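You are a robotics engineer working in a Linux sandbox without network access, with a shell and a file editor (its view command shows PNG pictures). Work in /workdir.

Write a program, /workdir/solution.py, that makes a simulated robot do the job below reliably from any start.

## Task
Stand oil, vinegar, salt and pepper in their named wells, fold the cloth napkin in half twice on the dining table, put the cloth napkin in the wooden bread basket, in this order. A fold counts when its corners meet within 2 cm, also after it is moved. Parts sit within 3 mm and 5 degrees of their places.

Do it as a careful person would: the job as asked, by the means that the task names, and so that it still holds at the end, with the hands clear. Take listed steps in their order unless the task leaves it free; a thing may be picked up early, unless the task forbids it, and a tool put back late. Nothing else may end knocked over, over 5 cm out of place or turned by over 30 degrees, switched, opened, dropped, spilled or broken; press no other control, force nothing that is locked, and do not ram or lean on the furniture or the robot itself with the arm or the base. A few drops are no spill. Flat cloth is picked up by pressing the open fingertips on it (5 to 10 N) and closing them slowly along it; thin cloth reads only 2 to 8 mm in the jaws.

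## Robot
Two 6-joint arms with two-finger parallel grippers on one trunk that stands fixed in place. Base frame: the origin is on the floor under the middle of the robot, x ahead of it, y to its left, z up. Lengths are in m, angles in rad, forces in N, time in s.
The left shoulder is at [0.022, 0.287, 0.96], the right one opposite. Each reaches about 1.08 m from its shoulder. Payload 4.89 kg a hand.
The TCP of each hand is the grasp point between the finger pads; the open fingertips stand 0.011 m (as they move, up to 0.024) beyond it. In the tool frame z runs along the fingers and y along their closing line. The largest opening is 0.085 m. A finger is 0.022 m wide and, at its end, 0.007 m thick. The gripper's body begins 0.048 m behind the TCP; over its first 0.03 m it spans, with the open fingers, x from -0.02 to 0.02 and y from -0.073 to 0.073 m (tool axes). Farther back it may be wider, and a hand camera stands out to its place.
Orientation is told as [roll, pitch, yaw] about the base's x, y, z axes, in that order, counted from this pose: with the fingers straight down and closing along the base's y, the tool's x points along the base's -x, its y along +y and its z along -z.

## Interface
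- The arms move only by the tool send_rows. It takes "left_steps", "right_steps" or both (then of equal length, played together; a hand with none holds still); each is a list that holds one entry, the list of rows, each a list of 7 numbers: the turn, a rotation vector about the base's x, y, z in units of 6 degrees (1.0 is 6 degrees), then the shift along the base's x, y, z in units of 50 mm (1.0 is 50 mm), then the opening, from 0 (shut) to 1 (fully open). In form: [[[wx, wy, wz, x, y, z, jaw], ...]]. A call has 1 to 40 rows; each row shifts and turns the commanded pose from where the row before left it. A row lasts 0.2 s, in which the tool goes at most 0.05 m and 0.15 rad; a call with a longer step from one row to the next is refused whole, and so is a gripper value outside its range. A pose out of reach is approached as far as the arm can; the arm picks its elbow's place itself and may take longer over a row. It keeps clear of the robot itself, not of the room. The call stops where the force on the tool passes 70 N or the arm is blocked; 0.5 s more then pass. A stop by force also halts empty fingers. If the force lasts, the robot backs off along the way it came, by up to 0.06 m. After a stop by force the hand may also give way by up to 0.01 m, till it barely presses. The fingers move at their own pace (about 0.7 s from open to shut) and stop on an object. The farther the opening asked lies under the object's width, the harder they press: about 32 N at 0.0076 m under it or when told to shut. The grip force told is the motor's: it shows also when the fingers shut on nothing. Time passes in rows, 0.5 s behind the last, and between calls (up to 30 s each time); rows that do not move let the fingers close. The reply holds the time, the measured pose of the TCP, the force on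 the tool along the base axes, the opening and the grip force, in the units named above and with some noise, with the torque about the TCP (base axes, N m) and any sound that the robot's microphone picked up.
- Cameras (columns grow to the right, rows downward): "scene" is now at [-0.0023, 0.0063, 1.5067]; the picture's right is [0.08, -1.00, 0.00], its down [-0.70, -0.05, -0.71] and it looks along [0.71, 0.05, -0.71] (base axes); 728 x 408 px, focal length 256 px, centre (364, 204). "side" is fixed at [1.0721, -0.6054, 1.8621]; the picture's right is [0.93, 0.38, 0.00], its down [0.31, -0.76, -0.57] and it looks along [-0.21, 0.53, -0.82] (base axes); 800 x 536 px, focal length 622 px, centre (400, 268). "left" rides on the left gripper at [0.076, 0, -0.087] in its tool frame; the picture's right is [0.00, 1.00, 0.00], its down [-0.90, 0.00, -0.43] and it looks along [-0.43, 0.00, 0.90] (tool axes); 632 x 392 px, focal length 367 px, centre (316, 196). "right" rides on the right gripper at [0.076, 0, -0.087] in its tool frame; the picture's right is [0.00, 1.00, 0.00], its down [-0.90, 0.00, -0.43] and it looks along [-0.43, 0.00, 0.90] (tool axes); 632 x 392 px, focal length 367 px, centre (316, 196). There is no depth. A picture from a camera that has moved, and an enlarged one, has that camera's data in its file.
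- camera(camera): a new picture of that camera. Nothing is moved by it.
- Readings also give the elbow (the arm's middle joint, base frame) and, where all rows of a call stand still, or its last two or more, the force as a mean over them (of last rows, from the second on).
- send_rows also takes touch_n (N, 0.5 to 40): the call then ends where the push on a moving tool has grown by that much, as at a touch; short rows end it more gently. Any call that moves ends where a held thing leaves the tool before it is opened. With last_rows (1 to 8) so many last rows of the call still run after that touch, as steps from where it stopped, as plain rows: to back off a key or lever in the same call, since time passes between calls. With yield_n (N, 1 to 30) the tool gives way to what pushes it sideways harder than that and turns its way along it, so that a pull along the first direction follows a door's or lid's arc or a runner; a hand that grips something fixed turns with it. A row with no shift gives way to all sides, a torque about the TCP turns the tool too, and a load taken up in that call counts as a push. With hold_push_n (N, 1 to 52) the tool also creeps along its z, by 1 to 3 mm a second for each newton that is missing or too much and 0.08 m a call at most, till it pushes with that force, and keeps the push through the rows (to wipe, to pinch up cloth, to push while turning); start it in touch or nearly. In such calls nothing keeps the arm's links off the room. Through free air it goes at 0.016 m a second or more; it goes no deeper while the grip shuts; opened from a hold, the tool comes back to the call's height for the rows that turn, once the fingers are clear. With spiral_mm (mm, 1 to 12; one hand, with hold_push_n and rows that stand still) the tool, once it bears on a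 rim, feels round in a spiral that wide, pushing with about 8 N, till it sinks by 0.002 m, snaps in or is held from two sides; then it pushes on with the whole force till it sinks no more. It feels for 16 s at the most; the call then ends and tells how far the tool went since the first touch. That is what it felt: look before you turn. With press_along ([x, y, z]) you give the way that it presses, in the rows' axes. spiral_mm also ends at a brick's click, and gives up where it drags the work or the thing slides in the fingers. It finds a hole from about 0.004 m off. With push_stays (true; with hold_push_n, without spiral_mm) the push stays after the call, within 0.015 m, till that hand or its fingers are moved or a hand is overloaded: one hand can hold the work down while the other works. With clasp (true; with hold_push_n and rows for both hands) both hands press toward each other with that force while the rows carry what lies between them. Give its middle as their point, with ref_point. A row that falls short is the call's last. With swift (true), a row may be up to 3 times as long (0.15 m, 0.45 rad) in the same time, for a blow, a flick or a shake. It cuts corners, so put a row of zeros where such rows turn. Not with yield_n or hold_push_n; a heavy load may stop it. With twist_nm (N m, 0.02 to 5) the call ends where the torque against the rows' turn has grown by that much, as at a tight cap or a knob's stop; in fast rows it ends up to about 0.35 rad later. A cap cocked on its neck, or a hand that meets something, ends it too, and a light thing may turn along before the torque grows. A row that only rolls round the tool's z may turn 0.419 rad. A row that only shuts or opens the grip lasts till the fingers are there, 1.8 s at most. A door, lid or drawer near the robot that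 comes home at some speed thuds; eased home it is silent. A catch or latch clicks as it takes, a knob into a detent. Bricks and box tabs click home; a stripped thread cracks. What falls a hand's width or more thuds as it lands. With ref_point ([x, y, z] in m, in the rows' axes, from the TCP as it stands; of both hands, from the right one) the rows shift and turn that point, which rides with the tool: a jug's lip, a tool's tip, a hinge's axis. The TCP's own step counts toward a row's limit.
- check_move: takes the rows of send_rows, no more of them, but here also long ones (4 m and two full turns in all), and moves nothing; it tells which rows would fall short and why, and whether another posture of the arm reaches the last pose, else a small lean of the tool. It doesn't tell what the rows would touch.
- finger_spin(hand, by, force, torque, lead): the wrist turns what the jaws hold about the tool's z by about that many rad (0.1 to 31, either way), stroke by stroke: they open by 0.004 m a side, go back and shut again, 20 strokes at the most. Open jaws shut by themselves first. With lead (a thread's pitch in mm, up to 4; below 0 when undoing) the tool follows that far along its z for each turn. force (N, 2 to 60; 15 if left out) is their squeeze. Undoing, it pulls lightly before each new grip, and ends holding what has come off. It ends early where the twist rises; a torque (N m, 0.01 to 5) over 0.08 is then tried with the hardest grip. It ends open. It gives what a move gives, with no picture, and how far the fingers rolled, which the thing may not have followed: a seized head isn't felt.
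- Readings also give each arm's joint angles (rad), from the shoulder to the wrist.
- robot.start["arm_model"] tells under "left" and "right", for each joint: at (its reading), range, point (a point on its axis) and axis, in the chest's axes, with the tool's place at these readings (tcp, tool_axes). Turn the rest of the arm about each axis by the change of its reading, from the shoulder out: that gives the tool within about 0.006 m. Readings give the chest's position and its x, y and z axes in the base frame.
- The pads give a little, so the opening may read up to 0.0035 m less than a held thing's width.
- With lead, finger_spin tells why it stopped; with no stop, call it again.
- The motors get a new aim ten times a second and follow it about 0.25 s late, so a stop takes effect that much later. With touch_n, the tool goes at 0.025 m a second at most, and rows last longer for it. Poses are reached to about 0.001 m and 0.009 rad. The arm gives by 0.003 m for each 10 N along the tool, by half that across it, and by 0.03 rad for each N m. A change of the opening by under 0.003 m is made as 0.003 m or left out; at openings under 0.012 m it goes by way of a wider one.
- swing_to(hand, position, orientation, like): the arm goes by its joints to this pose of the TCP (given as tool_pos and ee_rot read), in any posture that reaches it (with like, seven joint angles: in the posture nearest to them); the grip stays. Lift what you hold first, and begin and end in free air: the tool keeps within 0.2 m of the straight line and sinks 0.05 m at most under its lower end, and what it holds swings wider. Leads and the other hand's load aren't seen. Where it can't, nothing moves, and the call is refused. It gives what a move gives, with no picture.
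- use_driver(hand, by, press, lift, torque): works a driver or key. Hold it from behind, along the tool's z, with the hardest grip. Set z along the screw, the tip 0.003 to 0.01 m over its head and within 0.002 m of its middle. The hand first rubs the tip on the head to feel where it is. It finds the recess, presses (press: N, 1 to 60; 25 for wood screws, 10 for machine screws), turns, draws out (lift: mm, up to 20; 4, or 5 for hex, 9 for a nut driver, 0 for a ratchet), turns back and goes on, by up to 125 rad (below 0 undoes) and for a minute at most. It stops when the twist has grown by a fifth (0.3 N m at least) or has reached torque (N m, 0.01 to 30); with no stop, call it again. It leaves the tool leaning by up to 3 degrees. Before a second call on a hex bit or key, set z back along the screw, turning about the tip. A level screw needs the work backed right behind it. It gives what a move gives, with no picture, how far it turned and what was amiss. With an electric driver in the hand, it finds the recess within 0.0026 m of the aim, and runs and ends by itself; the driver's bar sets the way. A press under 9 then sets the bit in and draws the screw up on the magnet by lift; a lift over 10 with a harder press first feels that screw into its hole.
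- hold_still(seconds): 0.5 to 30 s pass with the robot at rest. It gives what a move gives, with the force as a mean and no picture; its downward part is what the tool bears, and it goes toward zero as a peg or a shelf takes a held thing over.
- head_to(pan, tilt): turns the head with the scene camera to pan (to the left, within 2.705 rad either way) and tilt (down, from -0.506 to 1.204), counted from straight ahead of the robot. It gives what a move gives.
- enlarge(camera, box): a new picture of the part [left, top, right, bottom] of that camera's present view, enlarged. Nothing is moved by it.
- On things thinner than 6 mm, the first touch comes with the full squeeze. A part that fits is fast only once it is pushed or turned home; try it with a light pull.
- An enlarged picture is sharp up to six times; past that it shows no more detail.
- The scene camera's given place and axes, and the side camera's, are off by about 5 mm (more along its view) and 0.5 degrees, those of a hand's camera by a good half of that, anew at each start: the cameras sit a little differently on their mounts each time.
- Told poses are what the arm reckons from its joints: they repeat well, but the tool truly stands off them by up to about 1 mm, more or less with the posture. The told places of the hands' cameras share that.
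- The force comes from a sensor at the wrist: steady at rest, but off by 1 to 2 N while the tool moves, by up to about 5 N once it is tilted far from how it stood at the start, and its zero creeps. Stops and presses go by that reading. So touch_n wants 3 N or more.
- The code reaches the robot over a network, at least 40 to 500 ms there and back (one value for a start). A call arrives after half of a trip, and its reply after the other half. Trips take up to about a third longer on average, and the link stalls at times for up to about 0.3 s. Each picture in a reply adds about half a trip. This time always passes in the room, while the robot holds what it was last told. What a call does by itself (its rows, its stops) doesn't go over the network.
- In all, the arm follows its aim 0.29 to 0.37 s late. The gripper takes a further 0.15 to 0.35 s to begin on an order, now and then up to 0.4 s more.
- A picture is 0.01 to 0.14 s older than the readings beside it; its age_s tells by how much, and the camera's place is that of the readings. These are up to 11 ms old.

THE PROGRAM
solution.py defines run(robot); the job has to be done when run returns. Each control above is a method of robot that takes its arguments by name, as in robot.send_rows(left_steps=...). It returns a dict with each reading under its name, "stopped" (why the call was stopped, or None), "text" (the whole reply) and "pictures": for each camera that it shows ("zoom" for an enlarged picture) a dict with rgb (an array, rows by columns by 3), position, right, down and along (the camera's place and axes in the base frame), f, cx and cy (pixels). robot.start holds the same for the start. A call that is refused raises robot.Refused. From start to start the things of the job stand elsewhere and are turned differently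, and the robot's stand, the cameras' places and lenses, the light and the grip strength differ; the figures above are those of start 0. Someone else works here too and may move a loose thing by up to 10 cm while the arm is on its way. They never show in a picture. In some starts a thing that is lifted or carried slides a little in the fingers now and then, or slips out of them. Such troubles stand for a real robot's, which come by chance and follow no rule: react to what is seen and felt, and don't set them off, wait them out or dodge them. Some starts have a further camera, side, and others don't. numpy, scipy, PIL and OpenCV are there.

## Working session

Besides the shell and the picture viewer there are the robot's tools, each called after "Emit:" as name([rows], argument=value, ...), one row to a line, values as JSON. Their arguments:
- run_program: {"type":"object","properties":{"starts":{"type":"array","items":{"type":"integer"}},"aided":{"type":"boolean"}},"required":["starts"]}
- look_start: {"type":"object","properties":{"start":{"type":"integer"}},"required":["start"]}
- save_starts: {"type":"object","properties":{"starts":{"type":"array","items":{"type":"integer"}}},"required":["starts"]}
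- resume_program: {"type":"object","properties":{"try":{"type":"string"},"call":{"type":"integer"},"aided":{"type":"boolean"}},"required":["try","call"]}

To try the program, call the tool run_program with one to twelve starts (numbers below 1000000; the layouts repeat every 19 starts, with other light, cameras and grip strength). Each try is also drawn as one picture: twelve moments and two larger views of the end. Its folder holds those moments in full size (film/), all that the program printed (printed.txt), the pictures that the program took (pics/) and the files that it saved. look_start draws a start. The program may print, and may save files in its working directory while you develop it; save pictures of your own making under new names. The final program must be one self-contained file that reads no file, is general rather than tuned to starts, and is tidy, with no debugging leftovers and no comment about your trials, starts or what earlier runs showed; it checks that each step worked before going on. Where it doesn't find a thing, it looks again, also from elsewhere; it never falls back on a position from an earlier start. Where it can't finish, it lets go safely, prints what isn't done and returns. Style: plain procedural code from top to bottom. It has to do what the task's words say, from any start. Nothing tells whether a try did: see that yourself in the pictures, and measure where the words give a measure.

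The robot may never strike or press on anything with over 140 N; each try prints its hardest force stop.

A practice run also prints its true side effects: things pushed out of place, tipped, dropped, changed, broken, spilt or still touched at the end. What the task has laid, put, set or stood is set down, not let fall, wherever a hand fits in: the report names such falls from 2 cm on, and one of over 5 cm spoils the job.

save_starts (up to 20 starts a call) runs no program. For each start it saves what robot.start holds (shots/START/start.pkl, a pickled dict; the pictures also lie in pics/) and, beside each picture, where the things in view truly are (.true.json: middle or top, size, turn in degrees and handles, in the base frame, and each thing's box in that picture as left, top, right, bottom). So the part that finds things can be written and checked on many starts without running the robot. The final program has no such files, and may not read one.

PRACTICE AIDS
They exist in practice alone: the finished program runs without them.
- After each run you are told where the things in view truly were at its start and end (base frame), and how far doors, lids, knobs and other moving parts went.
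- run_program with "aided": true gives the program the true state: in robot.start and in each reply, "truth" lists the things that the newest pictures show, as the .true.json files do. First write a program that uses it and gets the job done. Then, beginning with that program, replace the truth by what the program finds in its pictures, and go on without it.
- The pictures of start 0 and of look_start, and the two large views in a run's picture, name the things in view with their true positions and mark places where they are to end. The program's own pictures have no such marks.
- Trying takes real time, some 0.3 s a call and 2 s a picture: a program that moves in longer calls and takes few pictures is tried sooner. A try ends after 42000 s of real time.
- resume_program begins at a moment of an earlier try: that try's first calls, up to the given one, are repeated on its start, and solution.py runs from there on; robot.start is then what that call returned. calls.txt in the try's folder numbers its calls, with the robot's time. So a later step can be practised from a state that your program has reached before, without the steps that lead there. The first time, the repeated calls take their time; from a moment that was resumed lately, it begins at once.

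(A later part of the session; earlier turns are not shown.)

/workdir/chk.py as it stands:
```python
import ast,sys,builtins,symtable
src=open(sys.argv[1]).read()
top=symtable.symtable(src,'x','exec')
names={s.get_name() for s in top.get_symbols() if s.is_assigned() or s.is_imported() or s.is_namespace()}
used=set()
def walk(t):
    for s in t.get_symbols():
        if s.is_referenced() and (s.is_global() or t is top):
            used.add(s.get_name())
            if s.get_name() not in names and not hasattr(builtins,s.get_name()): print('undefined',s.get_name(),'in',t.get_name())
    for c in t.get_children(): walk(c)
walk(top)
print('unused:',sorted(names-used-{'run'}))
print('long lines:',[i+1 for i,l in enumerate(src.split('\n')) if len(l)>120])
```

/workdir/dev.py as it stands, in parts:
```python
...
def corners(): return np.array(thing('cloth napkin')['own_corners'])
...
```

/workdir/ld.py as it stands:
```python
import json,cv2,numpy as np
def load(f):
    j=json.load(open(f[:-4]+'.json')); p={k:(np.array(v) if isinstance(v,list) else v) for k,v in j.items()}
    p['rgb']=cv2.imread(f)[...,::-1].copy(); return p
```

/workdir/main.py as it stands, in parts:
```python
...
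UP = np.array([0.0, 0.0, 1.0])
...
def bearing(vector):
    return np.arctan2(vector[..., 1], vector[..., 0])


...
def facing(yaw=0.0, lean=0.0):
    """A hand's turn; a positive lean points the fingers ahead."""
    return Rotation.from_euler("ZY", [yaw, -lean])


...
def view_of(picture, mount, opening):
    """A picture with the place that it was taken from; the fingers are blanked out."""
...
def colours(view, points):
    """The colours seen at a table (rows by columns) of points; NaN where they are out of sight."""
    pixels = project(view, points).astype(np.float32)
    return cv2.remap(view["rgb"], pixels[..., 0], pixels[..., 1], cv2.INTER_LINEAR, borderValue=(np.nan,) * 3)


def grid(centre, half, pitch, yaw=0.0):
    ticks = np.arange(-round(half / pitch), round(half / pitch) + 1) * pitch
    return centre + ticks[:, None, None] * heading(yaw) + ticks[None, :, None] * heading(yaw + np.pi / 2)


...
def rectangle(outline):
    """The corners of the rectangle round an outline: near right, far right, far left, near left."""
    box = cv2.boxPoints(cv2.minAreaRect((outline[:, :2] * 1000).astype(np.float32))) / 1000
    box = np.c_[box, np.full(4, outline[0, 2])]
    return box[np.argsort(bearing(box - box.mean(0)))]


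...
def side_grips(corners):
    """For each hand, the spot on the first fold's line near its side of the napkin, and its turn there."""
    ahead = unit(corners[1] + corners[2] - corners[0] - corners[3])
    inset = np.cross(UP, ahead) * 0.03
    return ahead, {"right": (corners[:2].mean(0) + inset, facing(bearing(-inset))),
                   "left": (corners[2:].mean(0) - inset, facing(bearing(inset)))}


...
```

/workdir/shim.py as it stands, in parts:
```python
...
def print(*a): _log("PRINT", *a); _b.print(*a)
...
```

View /workdir/my/a.png

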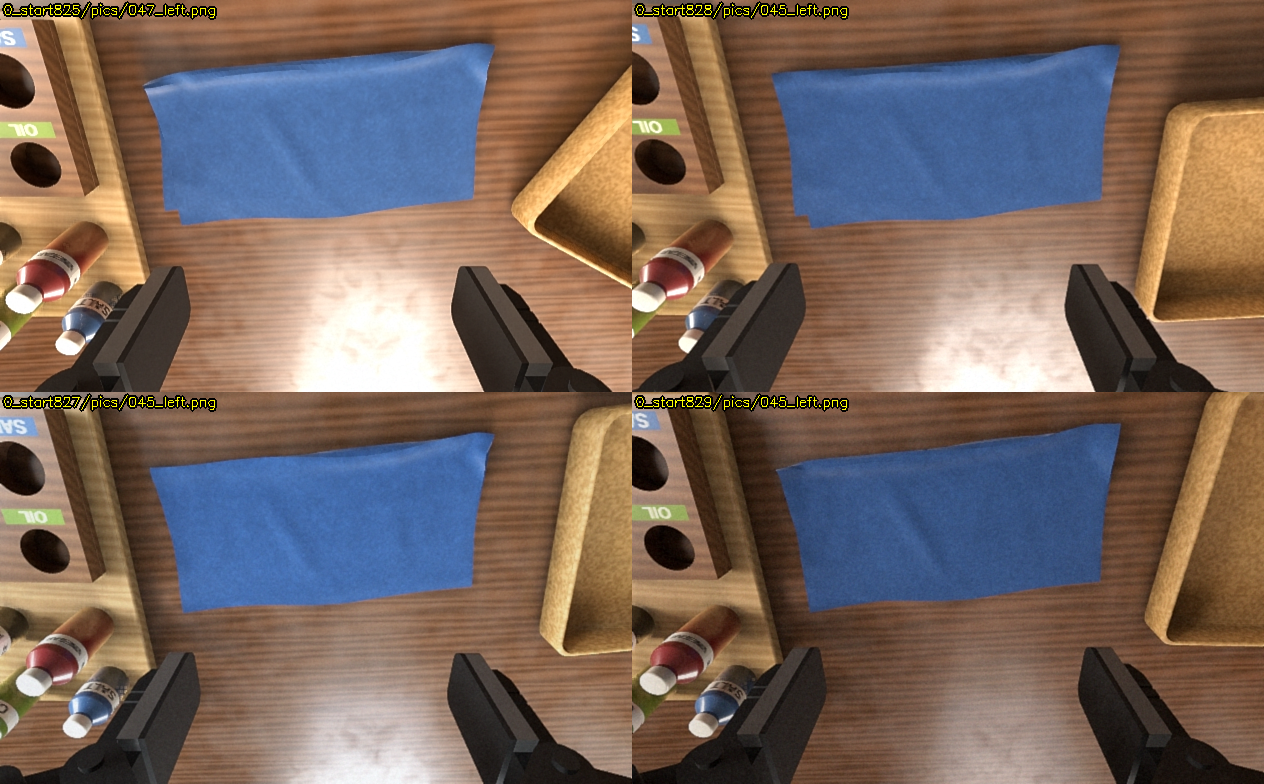

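```bash
cd /workdir; grep -n "calibrate" main.py; grep -c "calibrate right" runs/050_start8*/log.txt | tr '\n' ' '; echo; sed -n '/^def calibrate/,/^def /p' main.py; sed -n '/^def find_stand/,/^def /p' main.py; for d in runs/050_* runs/036_* runs/037_*; do echo -n "${d#runs/} "; python3 - "$d" <<'E'
import sys,re,ast,numpy as np
L=open(sys.argv[1]+'/log.txt').read().split('\n')
c=[l for l in L if 'corners_from_above' in l and '[[' in l]
g=[l for l in L if l.startswith('GAP 1')]
if c and g:
    c=np.array(ast.literal_eval(c[-1].split('-> ')[1])); print('R',(c[:2].mean(0)[:2]*1000).round(1),'L',(c[2:].mean(0)[:2]*1000).round(1), g[0][6:42], 'calR' if any('calibrate right' in l for l in L) else '')
else: print()
E
done
```

```text
264:def calibrate(hand, views, marks, measure):
545:        corners = calibrate("left", [view] + views, box, lambda view, mark: cloth_corner(view, mark, mark - middle))
563:            mouths = calibrate("right", [view] + views, list(wells.values()), well_centre)
runs/050_start817/log.txt:0 runs/050_start818/log.txt:0 runs/050_start819/log.txt:0 runs/050_start820/log.txt:0 runs/050_start821/log.txt:0 runs/050_start822/log.txt:0 runs/050_start824/log.txt:0 runs/050_start825/log.txt:0 runs/050_start826/log.txt:0 runs/050_start827/log.txt:0 runs/050_start828/log.txt:0 runs/050_start829/log.txt:0 
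def calibrate(hand, views, marks, measure):
    """Find how a camera sits on its mount from several views of marks on one level plane; returns the marks."""
    marks = np.array(marks)
    for _ in range(2):
        seen = [(view, index, measure(view, mark)) for view in views for index, mark in enumerate(marks)]
        seen = [(view, index, project(view, point)) for view, index, point in seen if point is not None]

        def unpack(values):
            return np.c_[values[7:].reshape(-1, 2), np.full(len(marks), values[6])]

        def misses(values):
            points = unpack(values)
            pixels = [project({**view, "mount": values[:6]}, points[index]) - pixel for view, index, pixel in seen]
            return np.r_[np.ravel(pixels) / 0.3, values[:3] / 0.003, values[3:6] / 0.005]

        if len(seen) < 2.5 * len(marks):
            return None
        fit = least_squares(misses, np.r_[state["mount"][hand], marks[0, 2], marks[:, :2].ravel()],
                            x_scale=0.001, loss="soft_l1", f_scale=2)
        marks = unpack(fit.x)
        for view in views:
            view["mount"] = fit.x[:6]
    if np.median(abs(fit.fun)) > 3:
        return None
    state["mount"][hand] = fit.x[:6]
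    return marks


# ---------------------------------------------------------------- seeing wells and bottles

def chroma(rgb):
def find_stand():
    """The four wells by name; the right camera's mount is measured on them."""
    for view, spot in searching("right", state["table"] + BOARD_HEIGHT + STAND_HEIGHT):
        mouths = see_mouths(view, spot, 0.3)
        if len(mouths) < 2:
            continue
        middle = np.median(mouths, 0)
        views = [look_at("right", middle + [0, aside, 0], 0.25, yaw, lean)
                 for aside, yaw, lean in ((0, -1.2, 0), (-0.05, 0, 0.4), (0.05, 0, 0), (0, 1.2, 0))]
        wells = see_wells(views, middle, 0.12)
        if len(wells) == len(BOTTLE_HEIGHT):
            mouths = calibrate("right", [view] + views, list(wells.values()), well_centre)
            if mouths is not None:
                return dict(zip(wells, mouths))
    raise Stuck("the stand's four wells were not found")


def find_well(name, last):
050_start817 R [ 834.3 -105.2] L [802.  196.5] NR-FR [ 1 -5] NL-FL [ 0 -5] FL-FR [- 
050_start818 R [ 837.  -103.8] L [801.3 196.6] NR-FR [ 2 -4] NL-FL [-1 -4] FL-FR [- 
050_start819 R [ 833.8 -107.5] L [802.  196.8] NR-FR [ 1 -5] NL-FL [ 0 -4] FL-FR [- 
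050_start820 R [ 837.  -102.9] L [802.8 197.9] NR-FR [ 2 -4] NL-FL [-2 -4] FL-FR [- 
050_start821 R [ 835.  -101.4] L [802.1 196.5] NR-FR [ 2 -4] NL-FL [ 0 -5] FL-FR [- 
050_start822 R [ 837.3 -101. ] L [803.1 197.5] NR-FR [ 2 -4] NL-FL [ 0 -4] FL-FR [- 
050_start824 R [ 837.8 -109. ] L [802.4 197.7] NR-FR [ 2 -4] NL-FL [-1 -5] FL-FR [- 
050_start825 R [ 833.1 -104.1] L [801.8 198.2] NR-FR [-16 -16] NL-FL [  2 -14] FL-F 
050_start826 R [ 836.8 -104.6] L [801.2 197.6] NR-FR [ 2 -4] NL-FL [-1 -4] FL-FR [- 
050_start827 R [ 836.3 -105.2] L [801.6 198.2] NR-FR [ 3 -3] NL-FL [-1 -4] FL-FR [- 
050_start828 R [ 831.6 -106.4] L [801.6 198. ] NR-FR [-14 -15] NL-FL [  3 -14] FL-F 
050_start829 R [ 841.8 -102.1] L [801.7 196.3] NR-FR [ 8 -2] NL-FL [-1 -2] FL-FR [- 
036_start1007 R [ 835.3 -103. ] L [802.6 197.1] NR-FR [ 2 -4] NL-FL [-1 -4] FL-FR [- calR
036_start1008 R [ 836.4 -102.1] L [803.2 196.1] NR-FR [ 3 -6] NL-FL [ 3 -5] FL-FR [- calR
036_start1009 R [ 835.2 -103.8] L [802.  196.8] NR-FR [ 2 -5] NL-FL [ 0 -5] FL-FR [- calR
036_start1010 R [ 835.8 -104.9] L [801.1 196.5] NR-FR [ 2 -5] NL-FL [ 0 -5] FL-FR [- calR
036_start1011 R [ 835.  -104.4] L [801.5 198. ] NR-FR [ 2 -4] NL-FL [ 0 -4] FL-FR [- calR
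036_start1012 R [ 836.  -104.6] L [801.8 197.1] NR-FR [ 2 -5] NL-FL [ 1 -5] FL-FR [- calR
036_start1013 R [ 835.2 -102.3] L [821.5 195.7] NR-FR [ 3 -8] NL-FL [ 2 -3] FL-FR [- calR
036_start1014 R [ 836.2 -103.8] L [801.8 196.2] NR-FR [ 2 -5] NL-FL [ 0 -5] FL-FR [- calR
036_start1015 R [ 834.2 -103. ] L [801.3 198.2] NR-FR [ 0 -5] NL-FL [-1 -5] FL-FR [- calR
036_start1016 R [ 836.4 -104.9] L [801.2 197. ] NR-FR [ 3 -4] NL-FL [-1 -4] FL-FR [- calR
036_start1017 R [ 836.1 -104. ] L [802.2 197.5] NR-FR [ 2 -4] NL-FL [-1 -4] FL-FR [- calR
036_start1023 R [ 836.7 -103. ] L [804.5 198.3] NR-FR [ 2 -4] NL-FL [-1 -4] FL-FR [- calR
037_start705 R [ 835.5 -103.2] L [802.8 197. ] NR-FR [ 3 -4] NL-FL [ 0 -4] FL-FR [- calR
037_start706 R [ 835.  -103.2] L [802.6 198.2] NR-FR [ 2 -4] NL-FL [-1 -4] FL-FR [- calR
037_start707 R [ 836.3 -103.4] L [801.6 196. ] NR-FR [ 2 -5] NL-FL [ 0 -5] FL-FR [- calR
037_start708 R [ 837.  -104.4] L [802.  195.4] NR-FR [ 2 -4] NL-FL [ 0 -5] FL-FR [- calR
037_start710 R [ 836.6 -103.7] L [803.  195.8] NR-FR [ 2 -4] NL-FL [ 0 -4] FL-FR [- calR
037_start711 R [ 836.  -104.1] L [801.1 195.8] NR-FR [ 2 -5] NL-FL [ 0 -5] FL-FR [- calR
037_start712 R [ 835.6 -105. ] L [802.3 197.1] NR-FR [ 3 -4] NL-FL [ 0 -5] FL-FR [- calR
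037_start713 R [ 834.8 -104. ] L [802.2 197.5] NR-FR [ 1 -4] NL-FL [ 0 -5] FL-FR [- calR
037_start714 R [ 835.4 -103.8] L [802.5 196.7] NR-FR [ 2 -4] NL-FL [-1 -5] FL-FR [- calR
037_start715 R [ 835.6 -102. ] L [801.9 196.4] NR-FR [ 3 -6] NL-FL [ 2 -5] FL-FR [- calR
037_start716 R [ 835.4 -105. ] L [801.5 198. ] NR-FR [ 2 -5] NL-FL [ 0 -5] FL-FR [- calR
037_start717 R [ 834.7 -102.6] L [802.8 196.8] NR-FR [ 2 -3] NL-FL [-2 -4] FL-FR [- calR
```

```bash
cd /workdir; cat sq.py; cat sqf.py | head -40; sed -n 1,75p main.py
```

```text
"""collect rectified views of the twice-folded napkin (on table / in basket) -> my/squares.pkl"""
import sys,glob,pickle,cv2,numpy as np
from main import *
from ld import load
from multiprocessing import Pool
def one(d):
    out=[]
    for f in sorted(glob.glob(d+'/pics/*left.png'))[5:]:
        v=view_of(load(f),np.zeros(6),.085)
        ax=v['axes'].as_matrix()
        if not 1.0<v['position'][2]<1.15: continue
        spot=on_plane(v,v['centre']+[0,-48.],.753)
        o,w=cloth_outline(v,spot,.16)
        if not w: continue
        a=cv2.contourArea((o[:,:2]*1000).astype('f4'))
        if not 17000<a<31000: continue
        mid=(o.min(0)+o.max(0))/2
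        if np.linalg.norm(mid-spot)>.06: continue
        out.append(dict(f=f,mid=mid,outline=o,basket=mid[1]>.25))
    return out
if __name__=='__main__':
    ds=[d for r in sys.argv[1:] for d in sorted(glob.glob(f'runs/{r}_*'))]
    with Pool(4) as p: res=sum(p.map(one,ds),[])
    pickle.dump(res,open('my/squares.pkl','wb')); print(len(res),sum(not r['basket'] for r in res))
import sys,pickle,cv2,numpy as np
from main import *
from ld import load
R=[r for r in pickle.load(open('my/squares.pkl','rb')) if any(f'runs/{k}' in r['f'] for k in sys.argv[1:])]
out=[]
for r in R:
    v=view_of(load(r['f']),np.zeros(6),.085); box=rectangle(r['outline']); y=bearing(box[1]+box[2]-box[0]-box[3])
    L=np.log(colours(v,grid(box.mean(0),.056,.001,y)).mean(-1)+10)
    row=[]
    for s1,s2 in ((1,2.5),(1.3,2.2)):
        D=(cv2.GaussianBlur(L,(0,0),s1)-cv2.GaussianBlur(L,(0,0),s2)); row+= [np.percentile(abs(D),p)*1000 for p in (50,95,98)]
    G=np.hypot(*np.gradient(cv2.GaussianBlur(L,(0,0),1.2))); row+=[np.percentile(G,p)*1000 for p in (50,95,98)]
    out.append((r['basket'],row,r['f'][5:].replace('_start',':').replace('/pics/',':')[:-9]))
for b in (False,True):
    print('basket' if b else 'table',sum(o[0]==b for o in out))
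    for o in sorted([o for o in out if o[0]==b],key=lambda o:-o[1][2])[:8]: print(o[2],np.round(o[1],1))
"""Stand oil, vinegar, salt and pepper in their wells, fold the napkin in half twice and lay it in the basket.

Everything is found and measured with the two hand cameras. A hand's turn is counted from "fingers straight
down, closing along y"; the hand's own axes are then ahead, left and up. Lengths are in m, angles in rad.
"""
from itertools import chain, product

import cv2
import numpy as np
from scipy.optimize import least_squares
from scipy.spatial.transform import Rotation

UP = np.array([0.0, 0.0, 1.0])
HANDS = ("left", "right")

# The hands.
WIDE = 0.085
BOTTLE_OPENING, LYING_OPENING = 0.060, 0.052
OVER_AXIS = 0.007                             # the TCP over the axis of a lying bottle that it grips
FINGERTIP = 0.0245                            # the shut fingertips stand this far beyond the TCP
CAMERA = np.array([-0.076, 0.0, 0.087])       # from the TCP, in the hand's axes
CLEAR_SIGHT = np.array([0.31, 0.0, -0.95])    # through the middle of the part of the picture that no finger hides

# The things.
USUAL_TABLE_HEIGHT = 0.75                     # only to aim the first looks; the height is then measured
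BOTTLE_HEIGHT = {"oil": 0.099, "vinegar": 0.099, "salt": 0.074, "pepper": 0.074}
GRIP_HEIGHT = {"oil": 0.066, "vinegar": 0.066, "salt": 0.048, "pepper": 0.048}
BOTTLE_RADIUS, CAP_RADIUS, CAP_HEIGHT = 0.020, 0.0109, 0.0092
SHOULDER_DEPTH, LABEL_DEPTHS = 0.025, (0.0315, 0.0465)      # under a bottle's top
WELL_RADIUS, WELL_DEPTH, WELL_TO_LABEL = 0.021, 0.018, 0.032
STAND_HEIGHT, BOARD_HEIGHT = 0.026, 0.016
STAND_COLOUR = np.array([125, 94, 68])        # in white light; the labels' colours are judged against it
LABEL_HUE = {"oil": 1.43, "vinegar": -0.28, "salt": 3.7}    # the pepper's label is black
CLOTH_BLUENESS = 0.13
BASKET_HALF, BASKET_WALL, BASKET_HEIGHT, BASKET_FLOOR = 0.115, 0.008, 0.040, 0.004

# The cloth. The opening sets how much of it is drawn up between the fingers.
FIRST_PINCH, SECOND_PINCH, CARRY_PINCH = 0.038, 0.065, 0.042
SECOND_SHIFT, SECOND_SKEW = -0.001, 0.028     # make up for the upper half's longer way round the fold

# Spots that a hand looks at, with its yaw, to search the part of the table that the arms can reach.
SEARCH = {"left": [((0.80, 0.15), 0.0), ((0.78, 0.35), 0.0), ((0.75, -0.03), -0.4), ((0.62, 0.20), 0.0)],
          "right": [((0.80, -0.25), 0.0), ((0.80, -0.30), 0.6), ((0.75, 0.00), 0.4), ((0.62, -0.25), 0.0)]}

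state = {}


class Stuck(Exception):
    """A step could not be done."""


# ---------------------------------------------------------------- geometry

def unit(vector):
    return vector / np.linalg.norm(vector)


def level(vector):
    return np.asarray(vector) * [1, 1, 0]


def heading(angle):
    angle = np.asarray(angle, float)
    return np.stack([np.cos(angle), np.sin(angle), 0 * angle], -1)


def bearing(vector):
    return np.arctan2(vector[..., 1], vector[..., 0])


def ring(count):
    return heading(np.arange(count) * 2 * np.pi / count)


def at_height(point, z):
```

```bash
cd /workdir; python3 sq.py 036 037 040 050 2>&1 | tail -1; python3 sqf.py 036 037 040 050 | head -10; python3 - <<'E'
import pickle,numpy as np
from main import *
from ld import load
R=[r for r in pickle.load(open('my/squares.pkl','rb')) if not r['basket']]
s=[]
for r in R:
    v=view_of(load(r['f']),np.zeros(6),.085); box=rectangle(r['outline'])
    light = np.log(colours(v, grid(box.mean(0), 0.056, 0.001, bearing(box[1] - box[0]))).mean(-1) + 10)
    d = cv2.GaussianBlur(light, (0, 0), 1) - cv2.GaussianBlur(light, (0, 0), 2.5)
    s.append(np.percentile(abs(d),98)*1000)
print(np.sort(np.round(s)).astype(int))
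E
sed -n 1125,1200p main.py
```

```text
96 48
table 48
037:710:074 [  7.3  63.3 107.8   4.4  39.   65.8   9.8  56.1 107.3]
040:2003:394 [ 7.4 53.4 80.7  4.5 33.1 49.   9.8 62.7 89.6]
040:2010:216 [ 6.9 27.  38.8  4.2 16.4 23.7  8.  47.1 60.8]
036:1016:324 [ 7.1 24.6 32.4  4.3 14.9 19.6  8.3 36.4 48.5]
036:1015:260 [ 7.  20.7 25.   4.2 12.4 14.9  9.9 26.4 33.2]
040:2007:218 [ 6.7 20.  24.8  4.  12.1 15.   7.7 21.1 27.1]
040:2002:214 [ 6.9 20.2 24.1  4.1 12.2 14.5  7.5 17.5 21.1]
040:2004:216 [ 6.8 20.1 24.1  4.1 12.1 14.5  7.5 15.8 18.4]
basket 48
[ 15  16  17  17  17  17  17  18  18  18  18  19  19  19  19  19  19  19
  19  20  20  20  20  20  20  21  21  21  21  21  21  22  22  22  22  23
  23  24  24  24  24  24  25  25  32  39  81 108]
        profile = [(hang + 0.049, hang + 0.054, 0), (hang + 0.027, hang + 0.004, 0), (hang / 2, hang / 2, 0.125)]
        slant = heading(yaw + np.pi / 2 + 0.15)           # draws the open corners outward as they touch down
        lay_down({"left": (end, facing(yaw))}, slant, profile + [(0, 0.012, 0.25)], 0.015)
        outline, middle, _ = measure_square(floor, spine, width)
        floor, yaw = basket = find_basket(floor)
        if abs((outline - floor) @ basket_axes(yaw).T).max() < BASKET_HALF:
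            state["done"].append("napkin in the basket")
            return
    raise Stuck("the napkin did not end up inside the basket")


# ---------------------------------------------------------------- the job

def let_go_safely():
    """Set down whatever the hands hold, and take them out of the way."""
    for hand in HANDS:
        if state["opening"][hand] == 0 and reading(hand, "grip_width") > 0.0008:
            slide({hand: (at_height(tcp(hand), state["table"] + 0.04), turn(hand), None)}, 0.005, touch_n=4)
            set_opening(hand, reading(hand, "grip_width") + 0.015)
    park(*HANDS)


def run(robot):
    chest, arms = robot.start["chest position"], robot.start["arm_model"]
    state.update(robot=robot, reply=robot.start, table=USUAL_TABLE_HEIGHT, done=[],
                 opening=dict.fromkeys(HANDS, WIDE), mount={hand: np.zeros(6) for hand in HANDS},
                 shoulder={hand: np.add(chest, arms[hand]["point"][0]) for hand in HANDS})
    try:
        park(*HANDS)
        corners = find_table()
        park("left")
        seats = stand_bottles(corners.mean(0) - [0.09, 0, 0])
        corners, basket = clear_napkin(corners.mean(0))
        middle, width = first_fold(corners)
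        middle, spine = second_fold(middle, width)
        stow_napkin(middle, spine, width, basket)
        park("left")
        for name in not_in_their_wells(seats):
            state["done"].remove(name)
    except (Stuck, robot.Refused) as trouble:
        print(f"Stopped: {trouble}.")
    try:
        let_go_safely()
    except (Stuck, robot.Refused) as trouble:
        print(f"The hands could not be cleared: {trouble}.")
    steps = [*BOTTLE_HEIGHT, "first fold", "second fold", "napkin in the basket"]
    missing = [step for step in steps if step not in state["done"]]
    print("Not done: " + ", ".join(missing) if missing else "All done.")
```

```bash
cd /workdir; python3 - <<'E'
s=open('main.py').read()
s=s.replace('''SECOND_SHIFT, SECOND_SKEW = -0.001, 0.028     # make up for the upper half's longer way round the fold
''','''FIRST_SHIFT = 0.001                           # past the middle line; a pinch short of it folds askew
SECOND_SHIFT, SECOND_SKEW = -0.001, 0.028     # make up for the upper half's longer way round the fold
''')
s=s.replace('''    inset = np.cross(UP, ahead) * 0.03
    return ahead, {"right": (corners[:2].mean(0) + inset, facing(bearing(-inset))),
                   "left": (corners[2:].mean(0) - inset, facing(bearing(inset)))}
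''','''    inset, shift = np.cross(UP, ahead) * 0.03, ahead * FIRST_SHIFT
    return ahead, {"right": (corners[:2].mean(0) + shift + inset, facing(bearing(-inset))),
                   "left": (corners[2:].mean(0) + shift - inset, facing(bearing(inset)))}
''')
open('main.py','w').write(s)
E
python3 chk.py main.py; cp main.py solution.py; cp main.py my/main_051.py; grep -n FIRST_SHIFT solution.py; cat gaps.py
```

```text
unused: []
long lines: []
39:FIRST_SHIFT = 0.001                           # past the middle line; a pinch short of it folds askew
1023:    inset, shift = np.cross(UP, ahead) * 0.03, ahead * FIRST_SHIFT
import numpy as np, itertools, sys
def gap(c):
    c=np.array(c); return {f"{i}{j}": round(float(np.linalg.norm(c[i]-c[j])*1000),1) for i,j in itertools.combinations(range(4),2)}
R={2000:[[0.89, 0.351, 0.756], [0.884, 0.354, 0.76], [0.887, 0.354, 0.755], [0.885, 0.357, 0.756]],
2001:[[0.869, 0.275, 0.757], [0.866, 0.281, 0.76], [0.873, 0.272, 0.755], [0.866, 0.276, 0.756]],
2002:[[0.884, 0.347, 0.755], [0.879, 0.349, 0.76], [0.88, 0.351, 0.755], [0.876, 0.352, 0.756]],
2003:[[0.811, 0.27, 0.756], [0.779, 0.294, 0.759], [0.809, 0.272, 0.755], [0.808, 0.278, 0.756]],
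2004:[[0.827, 0.273, 0.755], [0.824, 0.279, 0.757], [0.821, 0.282, 0.755], [0.822, 0.287, 0.756]],
2005:[[0.833, 0.303, 0.755], [0.83, 0.307, 0.759], [0.828, 0.312, 0.756], [0.829, 0.316, 0.756]],
2006:[[0.906, 0.281, 0.755], [0.905, 0.296, 0.76], [0.907, 0.298, 0.755], [0.904, 0.296, 0.756]],
2007:[[0.831, 0.282, 0.755], [0.827, 0.287, 0.76], [0.83, 0.285, 0.755], [0.826, 0.288, 0.756]],
2008:[[0.835, 0.308, 0.755], [0.831, 0.314, 0.76], [0.83, 0.32, 0.755], [0.828, 0.32, 0.756]],
2009:[[0.847, 0.265, 0.756], [0.843, 0.27, 0.759], [0.84, 0.266, 0.755], [0.839, 0.27, 0.756]],
2010:[[0.836, 0.29, 0.756], [0.824, 0.296, 0.758], [0.832, 0.284, 0.757], [0.84, 0.298, 0.756]],
2011:[[0.844, 0.266, 0.755], [0.842, 0.272, 0.759], [0.853, 0.271, 0.755], [0.847, 0.273, 0.756]]}
if __name__=="__main__":
    for k,c in R.items():
        g=gap(c); print(k,max(g.values()),g)
```

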